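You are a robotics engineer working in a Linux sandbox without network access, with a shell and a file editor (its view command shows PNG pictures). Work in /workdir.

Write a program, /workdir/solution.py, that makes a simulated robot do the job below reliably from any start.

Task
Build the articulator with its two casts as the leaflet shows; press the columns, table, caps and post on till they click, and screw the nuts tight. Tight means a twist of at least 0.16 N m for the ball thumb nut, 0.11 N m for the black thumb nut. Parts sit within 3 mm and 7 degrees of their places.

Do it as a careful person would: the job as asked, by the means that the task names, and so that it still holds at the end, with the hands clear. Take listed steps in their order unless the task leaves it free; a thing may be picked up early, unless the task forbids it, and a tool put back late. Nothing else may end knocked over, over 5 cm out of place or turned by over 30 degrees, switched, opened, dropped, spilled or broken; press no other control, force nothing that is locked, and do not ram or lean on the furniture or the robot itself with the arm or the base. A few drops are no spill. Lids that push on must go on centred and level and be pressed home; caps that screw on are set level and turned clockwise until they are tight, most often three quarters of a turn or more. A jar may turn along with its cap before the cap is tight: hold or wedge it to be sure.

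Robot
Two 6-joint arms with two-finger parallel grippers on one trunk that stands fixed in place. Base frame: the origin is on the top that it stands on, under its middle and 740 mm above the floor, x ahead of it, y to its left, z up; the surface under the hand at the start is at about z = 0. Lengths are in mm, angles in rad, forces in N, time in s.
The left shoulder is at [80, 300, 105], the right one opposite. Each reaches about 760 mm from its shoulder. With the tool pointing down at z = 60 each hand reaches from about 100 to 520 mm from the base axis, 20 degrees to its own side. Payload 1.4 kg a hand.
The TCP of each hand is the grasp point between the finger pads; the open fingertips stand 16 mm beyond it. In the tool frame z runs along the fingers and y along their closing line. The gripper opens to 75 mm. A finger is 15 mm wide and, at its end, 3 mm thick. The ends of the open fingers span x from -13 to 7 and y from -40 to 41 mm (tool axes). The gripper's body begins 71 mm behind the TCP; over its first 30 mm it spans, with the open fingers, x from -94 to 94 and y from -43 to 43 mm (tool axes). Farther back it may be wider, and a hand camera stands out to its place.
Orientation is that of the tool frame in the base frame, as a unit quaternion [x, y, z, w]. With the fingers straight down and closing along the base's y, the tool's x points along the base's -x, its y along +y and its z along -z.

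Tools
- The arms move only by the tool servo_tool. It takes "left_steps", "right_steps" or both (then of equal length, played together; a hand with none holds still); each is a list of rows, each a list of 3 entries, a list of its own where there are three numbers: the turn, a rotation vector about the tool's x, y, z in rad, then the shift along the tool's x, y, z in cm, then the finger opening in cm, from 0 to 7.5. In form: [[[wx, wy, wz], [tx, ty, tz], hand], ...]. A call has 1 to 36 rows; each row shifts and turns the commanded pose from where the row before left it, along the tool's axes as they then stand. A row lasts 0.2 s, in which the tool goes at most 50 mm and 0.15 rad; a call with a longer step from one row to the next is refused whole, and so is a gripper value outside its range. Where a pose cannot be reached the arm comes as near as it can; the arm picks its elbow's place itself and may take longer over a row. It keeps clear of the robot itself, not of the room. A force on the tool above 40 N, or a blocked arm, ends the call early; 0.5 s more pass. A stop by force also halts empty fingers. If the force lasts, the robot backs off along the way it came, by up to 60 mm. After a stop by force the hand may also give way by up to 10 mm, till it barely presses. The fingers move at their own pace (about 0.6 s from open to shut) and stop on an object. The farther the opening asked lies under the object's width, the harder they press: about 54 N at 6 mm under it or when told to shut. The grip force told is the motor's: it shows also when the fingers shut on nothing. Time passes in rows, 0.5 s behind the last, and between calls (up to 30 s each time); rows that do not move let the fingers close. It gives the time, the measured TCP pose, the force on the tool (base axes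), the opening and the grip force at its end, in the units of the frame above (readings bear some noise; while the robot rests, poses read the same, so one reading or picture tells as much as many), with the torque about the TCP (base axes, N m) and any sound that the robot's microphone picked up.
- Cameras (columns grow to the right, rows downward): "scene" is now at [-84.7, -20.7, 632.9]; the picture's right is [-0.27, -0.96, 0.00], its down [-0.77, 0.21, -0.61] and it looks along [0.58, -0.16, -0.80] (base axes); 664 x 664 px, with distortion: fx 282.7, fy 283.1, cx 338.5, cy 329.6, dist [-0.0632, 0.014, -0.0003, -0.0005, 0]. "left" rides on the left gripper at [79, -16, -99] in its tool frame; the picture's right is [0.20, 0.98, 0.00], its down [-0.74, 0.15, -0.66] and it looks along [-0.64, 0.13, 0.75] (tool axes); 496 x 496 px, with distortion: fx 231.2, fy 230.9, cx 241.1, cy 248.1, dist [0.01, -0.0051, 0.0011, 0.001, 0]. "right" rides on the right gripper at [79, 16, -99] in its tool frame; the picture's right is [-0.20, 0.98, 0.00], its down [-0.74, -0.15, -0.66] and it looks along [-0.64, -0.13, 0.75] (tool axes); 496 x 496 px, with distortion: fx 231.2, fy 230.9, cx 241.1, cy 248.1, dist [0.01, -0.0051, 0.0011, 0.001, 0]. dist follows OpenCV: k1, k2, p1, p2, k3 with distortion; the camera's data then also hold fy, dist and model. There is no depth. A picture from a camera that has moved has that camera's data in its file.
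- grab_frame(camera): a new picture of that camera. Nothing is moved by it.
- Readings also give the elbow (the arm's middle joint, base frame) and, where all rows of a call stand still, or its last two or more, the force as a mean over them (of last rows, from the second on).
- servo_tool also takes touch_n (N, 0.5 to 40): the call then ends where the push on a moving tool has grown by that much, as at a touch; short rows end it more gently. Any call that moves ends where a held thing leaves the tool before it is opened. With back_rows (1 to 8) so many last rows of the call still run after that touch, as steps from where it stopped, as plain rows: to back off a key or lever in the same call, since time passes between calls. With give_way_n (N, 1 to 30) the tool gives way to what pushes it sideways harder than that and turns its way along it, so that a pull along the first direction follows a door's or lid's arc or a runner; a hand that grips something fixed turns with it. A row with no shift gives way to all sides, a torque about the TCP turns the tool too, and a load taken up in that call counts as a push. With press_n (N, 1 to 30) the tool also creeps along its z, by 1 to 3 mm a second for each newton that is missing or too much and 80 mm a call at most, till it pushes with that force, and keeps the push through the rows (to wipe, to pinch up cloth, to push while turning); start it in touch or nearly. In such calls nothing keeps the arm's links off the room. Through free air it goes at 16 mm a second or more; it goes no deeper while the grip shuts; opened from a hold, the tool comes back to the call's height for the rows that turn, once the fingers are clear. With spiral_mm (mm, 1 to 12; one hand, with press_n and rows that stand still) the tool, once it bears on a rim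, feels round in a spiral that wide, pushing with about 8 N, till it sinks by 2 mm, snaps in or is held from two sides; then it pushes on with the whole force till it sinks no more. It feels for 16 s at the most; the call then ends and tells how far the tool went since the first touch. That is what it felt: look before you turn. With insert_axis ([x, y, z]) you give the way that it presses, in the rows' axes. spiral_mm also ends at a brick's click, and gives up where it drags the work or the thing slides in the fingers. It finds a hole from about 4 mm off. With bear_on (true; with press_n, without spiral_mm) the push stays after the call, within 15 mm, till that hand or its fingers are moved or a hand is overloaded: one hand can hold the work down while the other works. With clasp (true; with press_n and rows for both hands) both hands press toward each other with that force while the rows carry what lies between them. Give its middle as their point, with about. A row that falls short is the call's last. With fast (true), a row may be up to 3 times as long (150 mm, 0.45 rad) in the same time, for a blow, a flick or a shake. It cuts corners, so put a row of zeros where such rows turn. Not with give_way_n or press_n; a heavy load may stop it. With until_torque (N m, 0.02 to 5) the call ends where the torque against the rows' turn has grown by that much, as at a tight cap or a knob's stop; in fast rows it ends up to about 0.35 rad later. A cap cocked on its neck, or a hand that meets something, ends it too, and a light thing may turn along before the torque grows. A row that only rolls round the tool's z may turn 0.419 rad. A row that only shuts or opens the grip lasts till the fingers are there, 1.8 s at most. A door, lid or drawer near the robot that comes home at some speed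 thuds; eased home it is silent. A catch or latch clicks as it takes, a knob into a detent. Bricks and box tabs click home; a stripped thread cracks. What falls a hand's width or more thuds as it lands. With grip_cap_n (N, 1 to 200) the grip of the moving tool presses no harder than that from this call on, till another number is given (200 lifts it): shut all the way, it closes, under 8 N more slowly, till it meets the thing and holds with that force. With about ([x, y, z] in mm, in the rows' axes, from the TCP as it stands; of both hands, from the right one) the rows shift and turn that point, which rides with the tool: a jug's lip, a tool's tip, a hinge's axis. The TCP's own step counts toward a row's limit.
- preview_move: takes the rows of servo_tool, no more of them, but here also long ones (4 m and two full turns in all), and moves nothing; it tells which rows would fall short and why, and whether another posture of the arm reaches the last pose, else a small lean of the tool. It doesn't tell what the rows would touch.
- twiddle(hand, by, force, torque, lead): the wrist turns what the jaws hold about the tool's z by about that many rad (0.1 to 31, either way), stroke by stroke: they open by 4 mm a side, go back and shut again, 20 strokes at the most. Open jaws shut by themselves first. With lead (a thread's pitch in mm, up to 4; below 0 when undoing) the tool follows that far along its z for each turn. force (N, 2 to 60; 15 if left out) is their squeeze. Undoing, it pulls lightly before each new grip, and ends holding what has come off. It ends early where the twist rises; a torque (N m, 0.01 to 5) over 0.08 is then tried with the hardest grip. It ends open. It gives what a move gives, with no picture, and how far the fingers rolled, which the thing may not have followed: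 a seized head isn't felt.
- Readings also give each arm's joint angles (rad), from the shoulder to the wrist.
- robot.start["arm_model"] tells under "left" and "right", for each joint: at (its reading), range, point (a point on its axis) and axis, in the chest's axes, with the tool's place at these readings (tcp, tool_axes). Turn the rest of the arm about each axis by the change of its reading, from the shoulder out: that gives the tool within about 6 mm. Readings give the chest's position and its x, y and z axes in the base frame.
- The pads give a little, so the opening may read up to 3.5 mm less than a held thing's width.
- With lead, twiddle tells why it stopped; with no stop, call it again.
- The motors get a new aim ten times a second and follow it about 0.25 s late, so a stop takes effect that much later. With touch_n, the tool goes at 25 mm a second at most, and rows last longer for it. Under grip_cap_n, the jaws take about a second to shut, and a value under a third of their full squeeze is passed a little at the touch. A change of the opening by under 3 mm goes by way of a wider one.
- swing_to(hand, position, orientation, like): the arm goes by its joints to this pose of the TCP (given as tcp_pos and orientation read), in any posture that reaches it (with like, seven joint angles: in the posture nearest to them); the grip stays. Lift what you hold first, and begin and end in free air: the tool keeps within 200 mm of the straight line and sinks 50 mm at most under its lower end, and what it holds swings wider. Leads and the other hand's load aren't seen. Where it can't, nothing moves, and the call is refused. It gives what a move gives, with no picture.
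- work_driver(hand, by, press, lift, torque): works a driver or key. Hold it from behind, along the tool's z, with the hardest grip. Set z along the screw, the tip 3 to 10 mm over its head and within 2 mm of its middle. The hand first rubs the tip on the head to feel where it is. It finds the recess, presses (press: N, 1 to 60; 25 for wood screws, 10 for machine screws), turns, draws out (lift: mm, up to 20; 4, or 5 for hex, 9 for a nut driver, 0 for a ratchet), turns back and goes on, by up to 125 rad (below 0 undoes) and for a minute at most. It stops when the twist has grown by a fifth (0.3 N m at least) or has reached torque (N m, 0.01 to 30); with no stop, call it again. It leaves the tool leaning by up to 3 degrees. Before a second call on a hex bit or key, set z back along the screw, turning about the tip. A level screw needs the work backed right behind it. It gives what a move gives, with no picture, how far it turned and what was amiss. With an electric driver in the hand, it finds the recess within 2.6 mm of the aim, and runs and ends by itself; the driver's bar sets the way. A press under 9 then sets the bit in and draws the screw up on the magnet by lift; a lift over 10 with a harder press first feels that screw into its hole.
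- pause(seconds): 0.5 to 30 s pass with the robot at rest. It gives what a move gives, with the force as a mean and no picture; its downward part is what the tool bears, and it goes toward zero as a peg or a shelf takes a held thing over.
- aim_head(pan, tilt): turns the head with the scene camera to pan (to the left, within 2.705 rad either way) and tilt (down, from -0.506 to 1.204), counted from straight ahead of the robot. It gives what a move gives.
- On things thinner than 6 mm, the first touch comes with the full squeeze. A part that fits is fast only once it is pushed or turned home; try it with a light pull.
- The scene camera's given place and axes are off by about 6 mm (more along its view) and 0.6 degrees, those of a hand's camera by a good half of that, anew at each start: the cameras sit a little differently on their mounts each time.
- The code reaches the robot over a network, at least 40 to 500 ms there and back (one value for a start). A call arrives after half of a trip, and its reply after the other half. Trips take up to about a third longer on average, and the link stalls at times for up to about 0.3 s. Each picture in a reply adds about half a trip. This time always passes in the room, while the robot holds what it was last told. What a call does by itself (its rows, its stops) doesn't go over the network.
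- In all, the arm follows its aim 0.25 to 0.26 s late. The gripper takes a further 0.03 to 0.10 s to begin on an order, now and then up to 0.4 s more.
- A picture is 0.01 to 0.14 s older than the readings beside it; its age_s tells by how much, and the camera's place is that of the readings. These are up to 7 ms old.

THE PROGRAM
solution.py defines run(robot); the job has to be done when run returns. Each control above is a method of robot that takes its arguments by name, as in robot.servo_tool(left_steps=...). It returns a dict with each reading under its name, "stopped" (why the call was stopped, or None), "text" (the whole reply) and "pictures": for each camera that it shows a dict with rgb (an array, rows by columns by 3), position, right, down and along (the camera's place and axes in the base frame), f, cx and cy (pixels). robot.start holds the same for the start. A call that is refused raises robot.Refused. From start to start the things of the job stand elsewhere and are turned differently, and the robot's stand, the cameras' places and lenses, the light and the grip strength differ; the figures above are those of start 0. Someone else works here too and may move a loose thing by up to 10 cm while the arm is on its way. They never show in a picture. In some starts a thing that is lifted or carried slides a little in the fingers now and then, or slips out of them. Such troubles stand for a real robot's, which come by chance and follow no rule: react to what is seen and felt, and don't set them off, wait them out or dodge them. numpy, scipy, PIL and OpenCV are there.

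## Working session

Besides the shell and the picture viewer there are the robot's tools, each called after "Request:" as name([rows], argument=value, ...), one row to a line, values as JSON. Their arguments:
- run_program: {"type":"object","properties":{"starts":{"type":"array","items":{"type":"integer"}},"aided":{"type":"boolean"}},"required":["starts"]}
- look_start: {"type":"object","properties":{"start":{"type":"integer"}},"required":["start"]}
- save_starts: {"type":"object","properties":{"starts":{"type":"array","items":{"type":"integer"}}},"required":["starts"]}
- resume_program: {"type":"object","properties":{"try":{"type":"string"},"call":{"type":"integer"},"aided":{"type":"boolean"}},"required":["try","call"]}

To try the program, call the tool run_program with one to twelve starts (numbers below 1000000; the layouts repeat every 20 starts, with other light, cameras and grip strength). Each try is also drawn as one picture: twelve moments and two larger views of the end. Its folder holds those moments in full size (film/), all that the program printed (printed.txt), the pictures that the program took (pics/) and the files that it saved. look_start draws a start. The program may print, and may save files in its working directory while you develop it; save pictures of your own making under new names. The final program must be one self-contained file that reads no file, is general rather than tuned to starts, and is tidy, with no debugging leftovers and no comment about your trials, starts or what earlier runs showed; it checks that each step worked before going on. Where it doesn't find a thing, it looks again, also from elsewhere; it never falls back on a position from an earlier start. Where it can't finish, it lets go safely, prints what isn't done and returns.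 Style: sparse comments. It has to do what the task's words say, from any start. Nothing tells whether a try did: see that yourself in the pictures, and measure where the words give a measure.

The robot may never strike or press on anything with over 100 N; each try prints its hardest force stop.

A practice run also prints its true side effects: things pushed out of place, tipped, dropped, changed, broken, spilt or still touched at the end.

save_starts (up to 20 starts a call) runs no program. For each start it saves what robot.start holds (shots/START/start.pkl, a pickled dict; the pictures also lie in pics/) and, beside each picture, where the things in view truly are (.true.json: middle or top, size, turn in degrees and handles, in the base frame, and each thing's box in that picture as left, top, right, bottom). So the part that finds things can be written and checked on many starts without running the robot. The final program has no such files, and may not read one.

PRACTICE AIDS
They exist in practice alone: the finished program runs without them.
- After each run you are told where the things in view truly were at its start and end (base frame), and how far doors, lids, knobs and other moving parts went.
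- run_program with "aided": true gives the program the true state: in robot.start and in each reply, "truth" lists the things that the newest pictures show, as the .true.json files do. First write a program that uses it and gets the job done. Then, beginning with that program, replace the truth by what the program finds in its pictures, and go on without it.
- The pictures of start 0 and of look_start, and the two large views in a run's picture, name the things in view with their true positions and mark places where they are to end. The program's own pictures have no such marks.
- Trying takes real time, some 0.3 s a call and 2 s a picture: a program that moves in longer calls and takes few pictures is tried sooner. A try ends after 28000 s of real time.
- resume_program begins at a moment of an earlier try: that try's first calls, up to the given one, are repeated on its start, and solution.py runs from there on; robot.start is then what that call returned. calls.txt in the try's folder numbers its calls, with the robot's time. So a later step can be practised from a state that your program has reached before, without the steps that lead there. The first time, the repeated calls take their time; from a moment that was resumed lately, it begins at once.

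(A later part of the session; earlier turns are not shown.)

```bash
cd /workdir && cat src/k_job.py
```

```text
# ---------------------------------------------------------------- the job

TRIES = 14
DROPS = (0, 22)
FEELERS = ((0, 0), (0, 0), (1.7, 0), (-1.7, 0), (0, 1.7), (0, -1.7))
# How far aside and how tilted a part may look, by its kind of joint, and still be on its pegs.
LEEWAY = {'rest': (2.5, .1), 'pin': (5, .1), 'click': (6, .2), 'screw': (6, .2)}


class Job:
    def __init__(self, robot):
        self.world, self.chance = World(robot.start, SHAPES), np.random.default_rng(0)
        self.arms = Arms(robot, self.world)
        self.eyes = Eyes(robot, self.world, self.arms)
        self.balks, self.pressed = 0, set()

    def seat_of(self, name):
        return self.world.at(PARTS[name].on) @ pose(PARTS[name].seat)

    def miss(self, name, target=None):
        """How far a part is from its seat, or from another target."""
        T = self.world.at(name)
        return between(nearest(self.seat_of(name) if target is None else target, PARTS[name].turns, T), T)

    def on_peg(self, name):
        part = PARTS[name]
        if not (self.world.known(name) and self.world.known(part.on)) or name in self.arms.load.values():
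            return False
        off, (shift, tilt) = self.miss(name), LEEWAY[part.joint]
        aside = off[:2] + cross(off[3:], part.depth * UP * (name in PINS))[:2]
        return norm(aside) < shift and off[2] < part.depth and norm(off[3:]) < tilt

    def in_place(self, name):
        if name in self.eyes.fast:
            return self.world.known(name)
        return PARTS[name].joint in ('rest', 'pin') and self.on_peg(name) and self.miss(name)[2] < 2.5

    def due(self):
        return [name for name in PARTS if not self.in_place(name)]

    def fasten(self, name):
        self.world.attach(name, PARTS[name].on)
        self.eyes.fast.add(name)

    def top(self, name, T):
        """How far a part stands up above the fingertips of a hand at T."""
        return carry(self.world.at(name), SHAPES[name].corners)[:, 2].max() - carry(T, PAD)[2] + 3

    def reach(self, name, plan):
        """Brings the open fingers round a part by sight. They keep the lean that was planned."""
        world, arms, eyes, hand, opening = self.world, self.arms, self.eyes, plan.hand, min(plan.grip.width + 14, 75)

        def goal(height=0.):
            T = nearest(world.at(name), TURNS[name], plan.pose @ inv(plan.grasp)) @ plan.grasp
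            change = between(plan.pose, T)
            if not world.known(name) or norm(change[:3]) > 12 or norm(change[3:5]) > .15:
                raise Trouble(f'the {name} is not where it was')
            R = rot(UP * change[5]) @ plan.pose[:3, :3]
            return pose(carry(T, PAD) - R @ PAD + height * unit(UP - R[2, 1] * R[:, 1]), R)

        world.tried[hand].append(plan.pose)
        arms.park(HANDS[hand == 'left'])
        top = self.top(name, plan.pose)
        arms.travel(hand, above(world, hand, goal(max(top + 12, 40)), 0), opening)
        world.loosen(name, spread(1, 0, 0, .03) * (world.nodes[name].parent == 'board'))
        eyes.confirm(hand, name)
        if self.in_place(name):
            raise Trouble(f'the {name} is in its place after all')
        q = above(world, hand, goal(), 0, world.q[hand], .08, .005)
        if q is None or Space(world, hand, opening, without=[name], alone=True).clearance(q) < -1.5:
            raise Trouble(f'no room for the {hand} hand at the {name}')
        arms.line(hand, goal(min(top + 3, 15)), goal(5))
        eyes.look(hand)
        arms.line(hand, goal(), step=3)
        if norm(carry(world.at(hand), PAD) - carry(goal(), PAD)) > 5:
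            arms.lift(hand, top + 8)
            raise Trouble(f'the fingers do not get round the {name}')

    def check_grip(self, name, plan):
        if not -4.5 < self.world.gap[plan.hand] - plan.grip.width < 2:
            self.world.loosen(name, spread(4, 0, 0, .1))
            raise Trouble(f'missed the {name}')

    def take(self, name, plan, rise):
        world, arms, hand = self.world, self.arms, plan.hand
        self.reach(name, plan)
        arms.play(hand, [0], False, grip_cap_n=200)
        self.check_grip(name, plan)
        twin = self.eyes.twin(name)
        if twin and (world.gap[hand] > TWIN_GAP) != (name == 'incisal table') and abs(plan.grasp[2, 1]) < .1:
            world.swap(name, twin)
            raise Trouble(f'this is the {twin}')
        if world.nodes[name].parent != 'board':
            world.loosen(world.root(name), spread(1, 0, 0, .015))
        # The fingers have centred the part and squared it to their pads.
        meant, middle, doubt = inv(plan.grasp), carry(plan.grasp, PAD), world.doubt(name, hand)
        seen = nearest(world.relative(name, hand)[0], TURNS[name], meant)
        R = rot((0, between(meant, seen)[4], 0)) @ meant[:3, :3]
        world.put(name, hand, pose(carry(seen, middle) * (1, 0, 1) - R @ middle, R), np.zeros(6))
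        world.loosen(name, np.hypot((.8, .3, .6, .008, .012, .008), doubt * (1, 0, 1, 0, 1, 0)), middle)
        arms.load[hand], self.balks = name, 0
        self.pressed.discard(name)
        arms.lift(hand, rise)

    def carrying(self, hand, target, like):
        """The hand's pose near like that brings its load to target."""
        name = self.arms.load[hand]
        local = self.world.relative(name, hand)[0]
        T = nearest(target, TURNS[name], like @ local) @ inv(local)
        if norm(T[:3, 3] - like[:3, 3]) > 15:
            raise Trouble(f'the {name} or its place has moved')
        return T

    def watch(self, hand):
        """Looks at the load and at what it goes onto."""
        name, due = self.arms.load[hand], self.due()
        match = self.eyes.look(hand).matches.get(name)
        for other in self.due():
            if other not in due or not self.world.known('base'):
                raise Trouble(f'the {other} has lost its place')
        if telling(match) and match.edge < .5 and self.balks < 2:
            self.balks += 1
            raise Trouble(f'the {name} has turned in the fingers')

    def align(self, hand, target, like, height):
        """Brings the load down to a height over its target by sight."""
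        for _ in range(3):
            goal = self.carrying(hand, target(), like)
            self.arms.line(hand, raised(goal, height + 6), raised(goal, height), step=6)
            self.watch(hand)
            off = self.miss(self.arms.load[hand], raised(target(), height))
            print('  off', off[:3], np.degrees(off[3:]), 'in hand', self.world.nodes[self.arms.load[hand]].local[:3, 3])
            if norm(off[:2]) < 3.5 and off[2] > -4 and norm(off[3:]) < .04:
                return

    def bring(self, hand, like, height):
        """Carries the load over to a pose. A pin is first shown beside the base, where its shaft stands out."""
        world, name = self.world, self.arms.load[hand]
        world.tried[hand].append(like)
        self.arms.park(HANDS[hand == 'left'])
        out = unit((like[:3, 3] - carry(world.at('base'), SHAPES['base'].middle)) * (1, 1, 0))
        for aside in (45, 0) if name in PINS else (0,):
            self.arms.travel(hand, above(world, hand, pose(like[:3, 3] + aside * out, like[:3, :3]), height + 12))
            if aside or self.balks:
                world.loosen(name, (.5, .1, .5, .005, .03, .005), carry(inv(world.nodes[name].local), PAD))
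            self.watch(hand)

    def release(self, hand, drop=0.):
        world, arms, name = self.world, self.arms, self.arms.load[hand]
        arms.load[hand] = None
        arms.lift(hand, self.top(name, world.at(hand)) + 8, raised(world.at(hand), -.5), world.gap[hand] + 9)
        world.sink(name, drop)
        world.loosen(name, spread(0, drop / 4, drop / 600, 0))
        self.eyes.confirm(hand, name)

    def spots(self, name, count=5):
        spots = free_spots(self.world, name)
        return [spots[i] for i in self.chance.choice(8 * count, count, replace=False)]

    def set_down(self, hand, ends=None):
        world, name = self.world, self.arms.load[hand]
        local = world.relative(name, hand)[0]
        space = Space(world, hand, min(world.gap[hand] + 9, 75), without=[name], alone=True)
        place = ends and stance(space, ends(inv(local)), 15) or stance(space, restings(world, name, inv(local), self.spots(name, 9)), 15)
        if not place:
            raise Trouble(f'no place to set the {name} down')
        target = raised(place.pose @ local, -1)
        self.bring(hand, place.pose, 7)
        self.align(hand, lambda: target, place.pose, 7)
        self.arms.line(hand, raised(self.carrying(hand, target, place.pose), -3), step=2, free=False, touch_n=10)
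        world.attach(name, 'board')
        world.loosen(name, spread(.7, 1.5, .02, .02))
        self.release(hand)

    def settle(self, name, sigma, height=0., about=(0, 0, 0)):
        """Takes in that a part is at, or straight over, its seat."""
        part = PARTS[name]
        seat = nearest(raised(pose(part.seat), height), part.turns, self.world.relative(name, part.on)[0])
        self.world.expect(name, part.on, seat, sigma, about)

    def push(self, hand, goal, end, step):
        """Goes down till the load bears on something, and tells how far it then is from its seat.
        What may have caught on its peg is not given up, for lifting it would tear off what is under it."""
        name = self.arms.load[hand]
        part = PARTS[name]
        first = min(self.miss(name)[2] - 3, part.depth + 2)
        self.arms.line(hand, raised(goal, first), raised(goal, end), step=step, free=False, touch_n=14)
        if not (part.joint == 'click' and self.arms.clicked()):
            self.world.loosen('base', spread(.5, 0, 0, .006))
            (self.eyes.look if part.joint in ('click', 'screw') else self.watch)(hand)
        print('  seen', self.miss(name)[:3], np.degrees(self.miss(name)[3:]))
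        return self.miss(name)

    def press(self, hand, goal):
        """Presses the load home. A click between two calls goes unheard, so the last push is well over what a catch needs."""
        for depth in (12, 18):
            if not self.arms.clicked():
                self.arms.line(hand, raised(goal, -depth), step=2, free=False)
        self.pressed.add(self.arms.load[hand])
        return True

    def lower(self, hand, like, target):
        """Lowers a part onto its pegs, and presses it on if it is to click. Where it bears on a tip, it is rubbed round once."""
        arms, name, rubbed = self.arms, self.arms.load[hand], False
        part = PARTS[name]
        rest, click = THREAD * (part.joint == 'screw'), part.joint == 'click'
        for count in range(4):
            off = self.push(hand, self.carrying(hand, target(), like), rest - 4, 2.5)
            goal = self.carrying(hand, target(), like)
            seated = norm(off[:2]) < LEEWAY[part.joint][0] and off[2] < (rest + .7 if rest else 3.5 if count or click else 1.8)
            if click and (seated or arms.clicked()):
                return self.press(hand, goal)
            if seated:
                return True
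            if max(part.depth - 4, 4) < off[2] < part.depth + 2:
                if rubbed:
                    return False
                spiral = [flat(yaw=heading(-off) + k * np.pi / 4)[:3, 0] * (1.8 + k / 6) + (off[2] - 3) * UP for k in range(13)]
                arms.line(hand, *[pose(shift) @ goal for shift in spiral], step=2, free=False)
                rubbed = True
        return False

    def thread(self, hand, like, target, drop):
        """Lowers a pin through the frame by stages. Once it is in, the hole tells where it is."""
        name = self.arms.load[hand]
        depth = PARTS[name].depth
        height = self.push(hand, self.carrying(hand, target(), like), depth - 12, 3)[2]
        for count in range(4 * (height < depth - 5)):
            self.world.loosen(name, spread(.5, 0, .005, 0))
            self.settle(name, spread(.6, 99, 1, 1), height, (depth - 5 - height) * UP)
            height = self.push(hand, self.carrying(hand, self.seat_of(name), like), max(height - 50, drop - 4), 4.5)[2]
            if height < drop + 2 + count / 2:
                return True
        return False

    def fit(self, hand, like, drop):
        """Seats the load. Each new try makes up for the last miss, and feels a little to another side."""
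        arms, name, trim = self.arms, self.arms.load[hand], np.zeros(6)
        part = PARTS[name]

        def target():
            return nudge(self.seat_of(name), trim)

        self.bring(hand, like, part.depth + 7)
        for feeler in np.array(FEELERS) * (1 + self.balks / 2):
            trim[:2] += carry(flat(yaw=yaw_of(like)), (*feeler, 0))[:2]
            arms.heard.clear()
            self.align(hand, target, like, part.depth + 7)
            if self.thread(hand, like, target, drop) if name in PINS else self.lower(hand, like, target):
                return self.finish(hand)
            trim[:2] = np.clip(.7 * (trim[:2] - self.miss(name)[:2]), -1.5, 1.5)
        self.balks += 1
        arms.lift(hand, part.depth + 8)
        if name in PLAIN and name in arms.fallen and self.balks > 1:
            self.world.flip(name)
        raise Trouble(f'the {name} does not go on')

    def finish(self, hand):
        """Lets a seated part go, and checks how it sits."""
        world, name = self.world, self.arms.load[hand]
        part = PARTS[name]
        if part.joint == 'click':
            world.loosen(name, spread(1, 1, .01, .01))
            world.loosen('base', spread(.5, 0, 0, .006))
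            self.settle(name, spread(.7, 1, .02, 1))
        world.attach(name, part.on)
        world.loosen(name, spread(.7, 1.5, .02, .02))
        self.release(hand, self.miss(name)[2] * (name in PINS))
        print('  ends', world.nodes[name].local[:3, 3], np.degrees(rotvec(world.nodes[name].local)))
        self.accept(name)
        if not self.on_peg(name):
            raise Trouble(f'the {name} does not sit right')

    def accept(self, name):
        """Books a part that has clicked on or lies in its place, and what it now covers."""
        world, part = self.world, PARTS[name]
        if name in self.pressed and self.on_peg(name) and self.miss(name)[2] < 4:
            self.fasten(name)
            self.settle(name, spread(.1, .2, .003, 1))
        elif name in PINS and self.in_place(name):
            world.put(name, part.on, pose(part.seat), np.zeros(6))
            world.loosen(name, spread(.2, .3, .01, 0), (part.depth - 5) * UP)
        elif self.in_place(name):
            self.settle(name, spread(.8, .6, .008, 1))
        if name in COVERS and self.on_peg(name):
            self.fasten(COVERS[name])

    def twisting(self, name):
        """The plan for the hand that can turn farthest about a nut, and its poses along a stroke."""
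        world, grip, best = self.world, PARTS[name].grips[0], (None, [])
        G = grasp(grip, np.pi / 2, 0) @ pose((2.5, 0, 0))
        for hand in HANDS:
            space, run = Space(world, hand, grip.width + 12, without=[name], alone=True), []
            poses = [T @ G for T in alike(self.seat_of(name), 0)[::-1]]
            postures = [above(world, hand, T, THREAD, lean=.06, room=.01) for T in poses]
            free = [q is not None and abs(q[5]) < 1.9 and space.clearance(q) > 1 for q in postures]
            for T, ok in list(zip(poses, free)) * 2:
                run = run + [T] if ok else []
                best = (hand, run) if len(run) > len(best[1]) else best
        if len(best[1]) < 4:
            raise Trouble(f'no room to turn the {name}')
        return Plan(0, best[0], grip, G, best[1][0], None), best[1]

    def stroke(self, name, plan, run, **options):
        """Grips a nut and turns it, bearing on it a little so that nothing under it is pulled off; then goes back."""
        world, arms, hand = self.world, self.arms, plan.hand
        poses = [nearest(world.at(name), 0, T @ inv(plan.grasp)) @ plan.grasp for T in run]
        low = min(world.at(hand)[2, 3] - poses[0][2, 3], 0) - (3.5 if options.get('fast') else 1.5)
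        reply = arms.line(hand, poses[0], 0, *[raised(T, low) for T in poses], free=False, **options)
        self.check_grip(name, plan)
        done = int(np.argmin([norm(between(T, world.at(hand))[3:]) for T in poses]))
        arms.line(hand, raised(world.at(hand), -1), plan.grip.width + 10, *poses[done::-1], step=36, fast=True)
        world.sink(name, min(done / 24, max(self.miss(name)[2], 0)))
        world.loosen(name, spread(.05, .4, .002, 0))
        world.loosen('base', spread(1, 0, 0, .02))
        self.eyes.look(hand, [name])
        print('  stroke', done, self.miss(name)[:3], 'M', reply[hand + '_moment'][2], options, reply['stopped'][:50], 'base', world.nodes['base'].local[:2, 3], np.degrees(yaw_of(world.nodes['base'].local)).round(2))
        return reply[hand + '_moment'][2], 'torque grew' in reply['stopped']

    def screw(self, name):
        """Runs a nut down in long, light strokes. Once it is snug, short and firm ones go on till two have met enough twist.
        The fingers would slip before the thread could strip."""
        plan, run = self.twisting(name)
        enough, snug, proofs, idle, heights = TIGHT[name] + .06, 0, 0, [.09], []
        squeeze, extra = 4200 * enough / plan.grip.width, 0
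        self.reach(name, plan)
        while proofs < 2 and self.on_peg(name) and (len(heights) < 12 or heights[-1] < heights[-12] - .4):
            heights.append(self.miss(name)[2])
            if snug:
                twist, stopped = self.stroke(name, plan, run[:4], step=12, grip_cap_n=squeeze + extra, until_torque=enough)
            else:
                brake = {'until_torque': .1} if heights[-1] < 1.5 else {}
                twist, stopped = self.stroke(name, plan, run, step=36, grip_cap_n=22, fast=True, **brake)
            if heights[-1] > 3:
                idle.append(twist)
            elif snug and (stopped or twist > np.median(idle) + enough - .03):
                snug, proofs = 2, proofs + 1
            elif stopped or twist > np.median(idle) + .06:
                snug, extra = 2, min(extra + 4 * bool(snug), 12)
            else:
                snug, proofs = max(snug - 1, 0), 0
        if proofs == 2:
            self.fasten(name)
        self.arms.lift(plan.hand, self.top(name, self.world.at(plan.hand)) + 8)

    def make_room(self, name):
        """For a part that cannot be taken: looks at it again, and moves a loose neighbour away."""
        world = self.world
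        self.eyes.inspect(name)
        cloud = carry(world.at(name), SHAPES[name].cloud)
        gaps = {other: SHAPES[other].distance(carry(inv(world.at(other)), cloud), 60) for other in self.due()
                if other != name and world.known(other) and world.nodes[other].parent == 'board'}
        for other in sorted(gaps, key=gaps.get)[:3]:
            spots = self.spots(other)
            plan = gaps[other] < 45 and plan_move(world, other, 15, lambda G: restings(world, other, G, spots), 15)
            if plan:
                self.take(other, plan, 15)
                return self.set_down(plan.hand, plan.ends)
        raise Trouble(f'no way to take the {name}')

    def seatings(self, name, G, lift=0.):
        """The hand's poses at a part's seat. A pin may be let go higher, to drop the rest of its way."""
        seats = np.array(alike(self.seat_of(name), PARTS[name].turns))
        return [option for drop in DROPS[:None if name in PINS else 1]
                for option in priced([raised(T, lift + drop) @ G for T in seats], drop / 16)]

    def choose(self, name, rise):
        """Plans to seat a part, or to set it more upright; else to lay it where one of these can be done, or anywhere."""
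        world, spots = self.world, self.spots(name)

        def headway(places=None):
            most = tilt_of(places[0] if places else world.at(name)) - .3
            return (plan_move(world, name, rise, lambda G: self.seatings(name, G), PARTS[name].depth + 8, places)
                    or plan_move(world, name, rise, lambda G: restings(world, name, G, spots, most), 15, places))

        plan = headway()
        if not plan:
            places = layings(world, name, self.spots(name, 10))
            later = headway(places)
            plan = later and plan_move(world, name, rise, nearings(places, later.pose @ inv(later.grasp), TURNS[name]), 15)
        return plan or plan_move(world, name, rise, lambda G: restings(world, name, G, spots), 15)

    def add(self, name):
        """Takes the next action toward seating a part."""
        world, arms, part, ends = self.world, self.arms, PARTS[name], None
        for hand, load in arms.load.items():
            if load and (load != name or self.balks > 1):
                return self.set_down(hand)
        self.accept(name)
        if self.in_place(name):
            return None
        if part.joint == 'screw' and self.on_peg(name):
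            return self.screw(name)
        if name not in arms.load.values():
            off = self.miss(name)
            rise = 42 if world.nodes[name].parent == 'rack' else 15 + max(part.depth - off[2], 0) * (norm(off[:2]) < 15 and off[2] > -5)
            plan = self.choose(name, rise)
            if not plan:
                return self.make_room(name)
            self.take(name, plan, rise)
            ends = plan.ends
        hand = world.nodes[name].parent
        space = Space(world, hand, min(world.gap[hand] + 9, 75), without=[name], alone=True)
        place = stance(space, self.seatings(name, inv(world.nodes[name].local), 2.5), part.depth + 3)
        if not place:
            return self.set_down(hand, ends)
        drop = (place.pose @ world.nodes[name].local - self.seat_of(name))[2, 3] - 2.5
        return self.fit(hand, raised(place.pose, -drop), drop)

    def free_hands(self):
        """Opens and lifts a hand that has shut without a load."""
        for hand in HANDS:
            if not self.arms.load[hand] and self.arms.opening[hand] == 0:
                self.arms.lift(hand, 30, max(self.world.gap[hand] + 12, 30))

    def work(self):
        tries = Counter()
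        self.eyes.discover()
        while self.due():
            name = self.due()[0]
            if not tries[name]:
                self.world.tried = {hand: [] for hand in HANDS}
            tries[name] += 1
            if tries[name] > TRIES:
                raise Defeat(f'giving up on the {name}')
            try:
                self.free_hands()
                self.eyes.search()
                if self.due()[:1] == [name]:
                    self.add(name)
            except Trouble as trouble:
                print(trouble)

    def wind_up(self, hand):
        """Sets down what a hand still holds, and draws it back."""
        for step in (self.free_hands, lambda: self.arms.load[hand] and self.set_down(hand), lambda: self.arms.park(hand)):
            try:
                step()
            except (Trouble, self.arms.robot.Refused) as trouble:
                print(trouble)


def run(robot):
    job = Job(robot)
    try:
        job.work()
    except (Trouble, Defeat, robot.Refused) as trouble:
        print(trouble)
    for hand in HANDS:
        job.wind_up(hand)
    print('Not done: ' + ', '.join(job.due()) if job.due() else 'The articulator is built.')
```

```bash
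cd /workdir && cat src/j_eyes.py src/i_plan.py
```

```text
# ---------------------------------------------------------------- looking

TWINS, TWIN_GAP = ['incisal table', 'black nut'], 29.7
STATIONS = [(-75, -250), (-75, -70), (-75, 90), (-75, 260), (35, -140), (35, -300), (35, 20), (35, 200)]
OUTSKIRTS = [(-160, -220), (-160, 200), (-20, -400), (-20, 380), (90, -220), (90, 100)]


class Eyes:
    """Keeps the world up to date from pictures."""

    def __init__(self, robot, world, arms):
        self.robot, self.world, self.arms, self.fast, self.chance = robot, world, arms, set(), np.random.default_rng(0)

    def missing(self):
        return [name for name in SHAPES if not self.world.nodes[name].known]

    def floor(self):
        """How high the missing things may stand."""
        world = self.world
        return max([carry(world.relative(kin, name)[0], SHAPES[kin].corners)[:, 2].max()
                    for name in self.missing() for kin in world.family(name)], default=0)

    def look(self, camera, unsure=()):
        """Takes a picture and fits it. Unsure things are fitted after the rest; what is not there is marked missing."""
        world, held = self.world, self.arms.load.get(camera)
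        view = View(world, camera, self.arms.listen(self.robot.grab_frame(camera=camera))['pictures'][camera])
        if view.hand and world.gap[camera] > 45 and not held and world.doubt(view.camera, camera)[:3].max() > .25:
            view.best_fit([camera])
        apart = [kin for name in [*unsure, *filter(None, self.arms.load.values())] for kin in world.family(name)]
        view.matches = view.best_fit([name for name in world.things() if name not in apart])
        view.balance()
        if view.hand and self.astray(view):
            world.loosen('base', spread(8, 0, 0, .08))
            view.matches.update(view.best_fit([name for name in world.things() if name not in apart]))
            if self.astray(view):
                self.lose(view, 'base')
        if held:
            self.track(view, held)
        if view.quality(view.matches) > .6:
            poor = [name for name, match in view.matches.items() if telling(match) and not matched(match)]
            for name in [*unsure, *poor]:
                if world.known(name) and name not in ('board', held, *self.fast):
                    self.check(view, name, name in poor)
        return view

    def astray(self, view):
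        """Whether the base, judged together with what is fast on it, is not where it should be."""
        matches = [match for name, match in view.matches.items() if (name == 'base' or name in self.fast) and match.share > .15]
        return sum(match.length for match in matches) > 300 and weighted(matches) < .58

    def track(self, view, name):
        """Fits the load. It counts as having slid in the fingers only where that matches clearly better."""
        world, before, best = self.world, self.world.save(), None
        pivot, up = carry(inv(world.nodes[name].local), PAD), world.at(view.hand)[2]
        for slide in (.15, 1.5, 5):
            world.restore(before)
            world.loosen(name, slide * np.array([.5, .05, 1, .002, .03, .002]), pivot, rot((0, np.arctan2(up[0], up[2]), 0)))
            match = view.best_fit([name]).get(name)
            if match and (best is None or match.edge > view.matches[name].edge + .04 + .08 * (name in PINS)):
                best, view.matches[name] = world.save(), match
            if not match or match.edge > .93:
                break
        world.restore(best or before)

    def check(self, view, name, moved):
        world, before = self.world, self.world.save()
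        if moved:
            world.loosen(name, spread(2.5, 1.5 * (world.nodes[name].parent != 'board'), .04 * (name in PINS), .05))
        view.matches.update(view.best_fit(world.family(name)))
        if not matched(view.matches.get(name)):
            world.restore(before)
            if telling(view.matches.get(name)) and view.matches[name].edge < .45 and view.hand:
                self.lose(view, name)

    def lose(self, view, name):
        self.world.forget(name)
        self.find(view, self.missing())

    def confirm(self, hand, name):
        """Looks at one thing, and marks it missing unless it is seen."""
        view = self.look(hand, [name])
        if self.world.known(name) and name not in self.fast:
            if not matched(view.matches.get(name)):
                self.lose(view, name)
            elif name in self.arms.fallen:
                view.face(name)

    def twin(self, name):
        """The loose thing that this one could be mistaken for."""
        return next((other for other in TWINS if name in TWINS and other != name and self.world.nodes[other].parent in ('board', None)), None)

    def find(self, view, names, lenient=False):
        """Things of a clear colour go first, so that they are not taken for the grey ones."""
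        world = self.world
        for name in sorted(names, key=lambda n: (n != 'base', n in PINS, SHAPES[n].colour in GREYS, -SHAPES[n].radius * (n not in PINS))):
            name = name if name in self.missing() else self.twin(name)
            if name not in self.missing():
                continue
            before, twin, anyhow = world.save(), self.twin(name), name in PARTS and (lenient or world.nodes[name].parent is not None)
            found = Hunt(view, name, self.chance).findings(anyhow, lenient)
            if twin:
                world.swap(name, twin)
                world.loosen(name, spread(1, 0, 0, 0))
                found += [f._replace(merit=f.merit * (.8 if world.known(name) else 1)) for f in Hunt(view, twin, self.chance).findings(anyhow, lenient)]
            best = max(found, key=lambda finding: finding.merit, default=None)
            world.restore(best.world if best else before)
            if best:
                view.matches[best.name] = best.match

    def survey(self, x, y):
        """Looks over the board from high above a place on it, or above a place nearer to the arm's middle reach."""
        world, arms = self.world, self.arms
        spot = carry(nearest(world.at('board'), 2, np.eye(4)), (x, y, 0))
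        floor, hand = self.floor(), HANDS[int(spot[1] < 0)]
        out, space = (spot - world.chains[hand].point[0]) * (1, 1, 0), Space(world, hand, 75, arms.load[hand], alone=True)
        arms.park(HANDS[hand == 'left'], floor)
        for shift, height in product((0, 30, 60, 100), max(floor + 36, 130) + np.arange(0, 161, 40)):
            T = pose(spot + shift * unit(out) * np.sign(300 - norm(out)), pointing(.6 * heading(out), 0))
            goal = above(world, hand, T, height)
            if goal is not None and space.clearance(goal) > 18:
                arms.travel(hand, goal, 75, floor)
                break
        return self.look(hand)

    def overview(self):
        for hand in HANDS:
            self.arms.park(hand, self.floor())
        return self.look('scene')

    def discover(self):
        """Finds the board and the coloured things from the head, and the rest from the hands."""
        for hand in HANDS:
            View(self.world, hand, self.robot.start['pictures'][hand]).best_fit([hand])
            self.arms.play(hand, [self.world.q[hand] - np.eye(6)[1] * lift for lift in (.03, .08, .16, .25)])
        for pan, tilt in ((None, None), (0, 1.05), (-.3, 1.15)):
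            if pan is not None:
                self.world.sense(self.robot.aim_head(pan=pan, tilt=tilt))
                self.world.nodes['scene'].known = False
            view = self.overview()
            if view.find_board() and view.find_board() and matched(view.best_fit(['board']).get('board')):
                self.find(view, [n for n in self.missing() if n == 'base' or n not in PINS and SHAPES[n].colour not in GREYS])
                self.world.loosen_alone('board', spread(3, 1, 0, .01))
                for name in self.world.family('board')[1:]:
                    self.world.loosen(name, spread(1.5, 0, 0, .03))
                return
            self.world.nodes['board'].known = False
        raise Defeat('the board was not found')

    def hint(self, name):
        """Where on the board a thing was last."""
        world = self.world
        return carry(inv(nearest(world.at('board'), 2, np.eye(4))) @ world.at(name), SHAPES[name].middle)[:2]

    def inspect(self, name):
        """Looks afresh for a thing where it is believed to be."""
        self.world.forget(name)
        self.search()

    def search(self):
        """Looks for what is missing: where it was last, where the head sees it, and all over the board."""
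        world = self.world
        for lenient in (False, True):
            seen_before = [name for name in self.missing() if world.nodes[name].parent]
            stations = STATIONS + lenient * OUTSKIRTS
            for name in seen_before[:1]:
                self.find(self.survey(*self.hint(name) + self.chance.normal(0, 12, 2)), self.missing(), lenient)
                if name in self.missing():
                    self.find(self.overview(), [name])
                    if name in self.missing():
                        stations = sorted(stations, key=lambda spot: norm(spot - self.hint(name)))
                    else:
                        world.forget(name)
                        stations = [self.hint(name)] + stations
            for station in stations:
                if not self.missing():
                    return
                self.find(self.survey(*station), self.missing(), lenient)
        if self.missing():
            raise Defeat('not found: ' + ', '.join(self.missing()))


# ---------------------------------------------------------------- choosing grips

Stance = namedtuple('Stance', 'cost pose')
Plan = namedtuple('Plan', 'cost hand grip grasp pose ends')
PAD = np.array([.5, 0, 13.5])
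SLANT = 1.08
DEAR = 20.


def grasp(grip, way, pitch):
    """The hand's pose in a part's frame."""
    R, beyond = pointing(way - np.pi / 2, pitch), 2.8 * abs(np.cos(pitch)) + 5.7 * abs(np.sin(pitch))
    heights = min(grip.low + beyond, grip.high - 1), (grip.low + grip.high) / 2, max(grip.high - beyond - 2, grip.low)
    return pose((grip.x, grip.y, heights[np.searchsorted((1, 2), abs(pitch))]) - R @ PAD, R)


def slant(T):
    return np.pi - tilt_of(T)


def alike(T, turns):
    """The poses in which a part looks as it does at T."""
    return [T @ flat(yaw=2 * np.pi * k / (turns or 24)) for k in range(turns or 24)]


def nearest(T, turns, like):
    """Of the poses in which a part looks as it does at T, the one nearest to like."""
    yaw = yaw_of(inv(T) @ like)
    return T @ flat(yaw=np.round(yaw * turns / (2 * np.pi)) * 2 * np.pi / turns if turns else yaw)


def priced(poses, extra=0.):
    """The poses in which a hand could work at the board, each with a cost for its lean."""
    poses = np.array(poses)
    lean, roll = np.arccos(np.clip(-poses[:, 2, 2], -1, 1)), abs(poses[:, 2, 1])
    cost = extra + .45 * lean + 2 * roll ** 2
    return [Stance(cost[i], poses[i]) for i in np.flatnonzero((lean < SLANT) & (roll < .5))]


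def stance(space, options, rise, limit=DEAR):
    """The cheapest of the options that is free and in reach, also when raised by rise. What was tried before costs more."""
    world, hand, found, best = space.world, space.hand, [], None
    for cost, T in options:
        q = world.joints(hand, T) if cost < limit else None
        high = world.joints(hand, raised(T, rise), q) if world.room(hand, q) > .06 else None
        if world.room(hand, high) > .03:
            room = min(world.room(hand, q), world.room(hand, high))
            cost += sum(.3 * np.exp(-norm(between(T, S) / (40, 40, 40, .5, .5, .5)) ** 2) for S in world.tried[hand])
            found.append((cost + 2 * max(.2 - room, 0) + .08 * q[5] ** 2 + .15 * (q[4] - np.pi / 2) ** 2 + max(1.1 - q[2], 0), T, q))
    for cost, T, q in sorted(found, key=lambda f: f[0]):
        if cost < limit and space.clearance(q) > .8:
            clear = min(space.clearance(world.joints(hand, raised(T, h), q)) for h in (7, (7 + rise) / 2, rise))
            cost += .06 * max(8 - clear, 0) + .3 * max(3 - clear, 0)
            if clear > 1.2 and cost < limit:
                best, limit = Stance(cost, T), cost
    return best


def plan_move(world, name, rise, ends, end_rise, places=None):
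    """The best hand and grip for taking a part to one of the hand's poses that ends(grasp) lists, or None.
    With places, the part is thought to lie at the best of these."""
    part, best, limit = PARTS[name], None, DEAR
    sources = places or alike(world.at(name) @ flat(yaw=heading(world.at(name)[2]) * (part.turns == 0)), part.turns)
    spaces = {(hand, grip): [Space(world, hand, min(grip.width + 14, 75), without=[name] * bool(places), alone=True),
                             Space(world, hand, min(grip.width + 8, 75), without=[name], alone=True)]
              for hand, grip in product(HANDS, part.grips)}
    for pitch, grip in product(np.radians(sorted(range(176, -177, -8), key=abs)), part.grips):
        for way in [np.pi / 2] if grip.way is None else [grip.way, grip.way + np.pi]:
            G = grasp(grip, way, pitch)
            picks = priced(np.array(sources) @ G, .15 * part.grips.index(grip))
            options = ends(G) if picks else []
            for hand in HANDS if options else ():
                pick = stance(spaces[hand, grip][0], picks, rise, limit - min(end.cost for end in options))
                end = pick and stance(spaces[hand, grip][1], options, end_rise, limit - pick.cost)
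                if end:
                    limit = pick.cost + end.cost
                    best = Plan(limit, hand, grip, G, pick.pose, ends)
    return best


def free_spots(world, name):
    """Empty places on the board, the nearest to the base first."""
    board = world.at('board')
    cloud = np.concatenate([carry(world.at(n), world.shape(n).cloud[::3]) for n in world.things() if n not in ('board', name)])
    spots = [pose(carry(board, (x, y, 0))) for x, y in product(range(-100, 101, 25), range(-300, 301, 25))]
    room = [np.linalg.norm(cloud[:, :2] - T[:2, 3], axis=1).min() - world.shape(name).radius for T in spots]
    cost = [norm(T[:3, 3] - world.at('base')[:3, 3]) + 8 * max(35 - r, 0) for T, r in zip(spots, room)]
    return [spots[i] for i in np.argsort(cost)]


def spread_over(spots, T):
    return np.array([spot @ swing @ T for spot, swing in product(spots, alike(np.eye(4), 16))])


def restings(world, name, G, spots, most=np.pi):
    """The hand's poses that set a part down as upright as the grasp allows, and turned so that it is easy to take again."""
    shape, found = SHAPES[name], []
    for lean in {min(slant(G), lean) for lean in (SLANT - .01, .9, .75, .5, .2)}:
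        T = shape.lying(toward(G[:3, 2], -UP, slant(G) - lean))
        rest = shape.settle(T[2, :3])
        if angle(rest, UP) <= most:
            ends = spread_over(spots, raised(T, 1))
            facing = (1 - ends[:, :3, 0] @ world.at('base')[:3, 0]) * bool(TURNS[name]) if rest[2] > .9 else (1 + ends[:, 0, 2]) * (rest[2] > -.9)
            found += priced(ends @ G, 3 * angle(rest, UP) + 2 * angle(rest, T[2, :3]) + .5 * facing)
    return found


def layings(world, name, spots):
    """Poses at the spots in which a part rests the same way up as now."""
    up = SHAPES[name].settle(world.at(name)[2, :3])
    T = max(rests(name), key=lambda T: T[2, :3] @ up if TURNS[name] else -abs(T[2, 2] - up[2]))
    return [end for S in alike(T, TURNS[name] or 1 + (abs(up[2]) < .9)) for end in spread_over(spots, S)]


def nearings(places, wish, turns):
    """Lists for a grasp the hand's poses that lay a part at the places, the nearer to the wished one the cheaper."""
    steps = np.array([between(nearest(wish, turns, T), T) for T in places])
    cost = np.linalg.norm(steps[:, :3], axis=1) / 60 + 2 * np.linalg.norm(steps[:, 3:], axis=1)
    return lambda G: priced([raised(T, 1) @ G for T in places], cost)
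```

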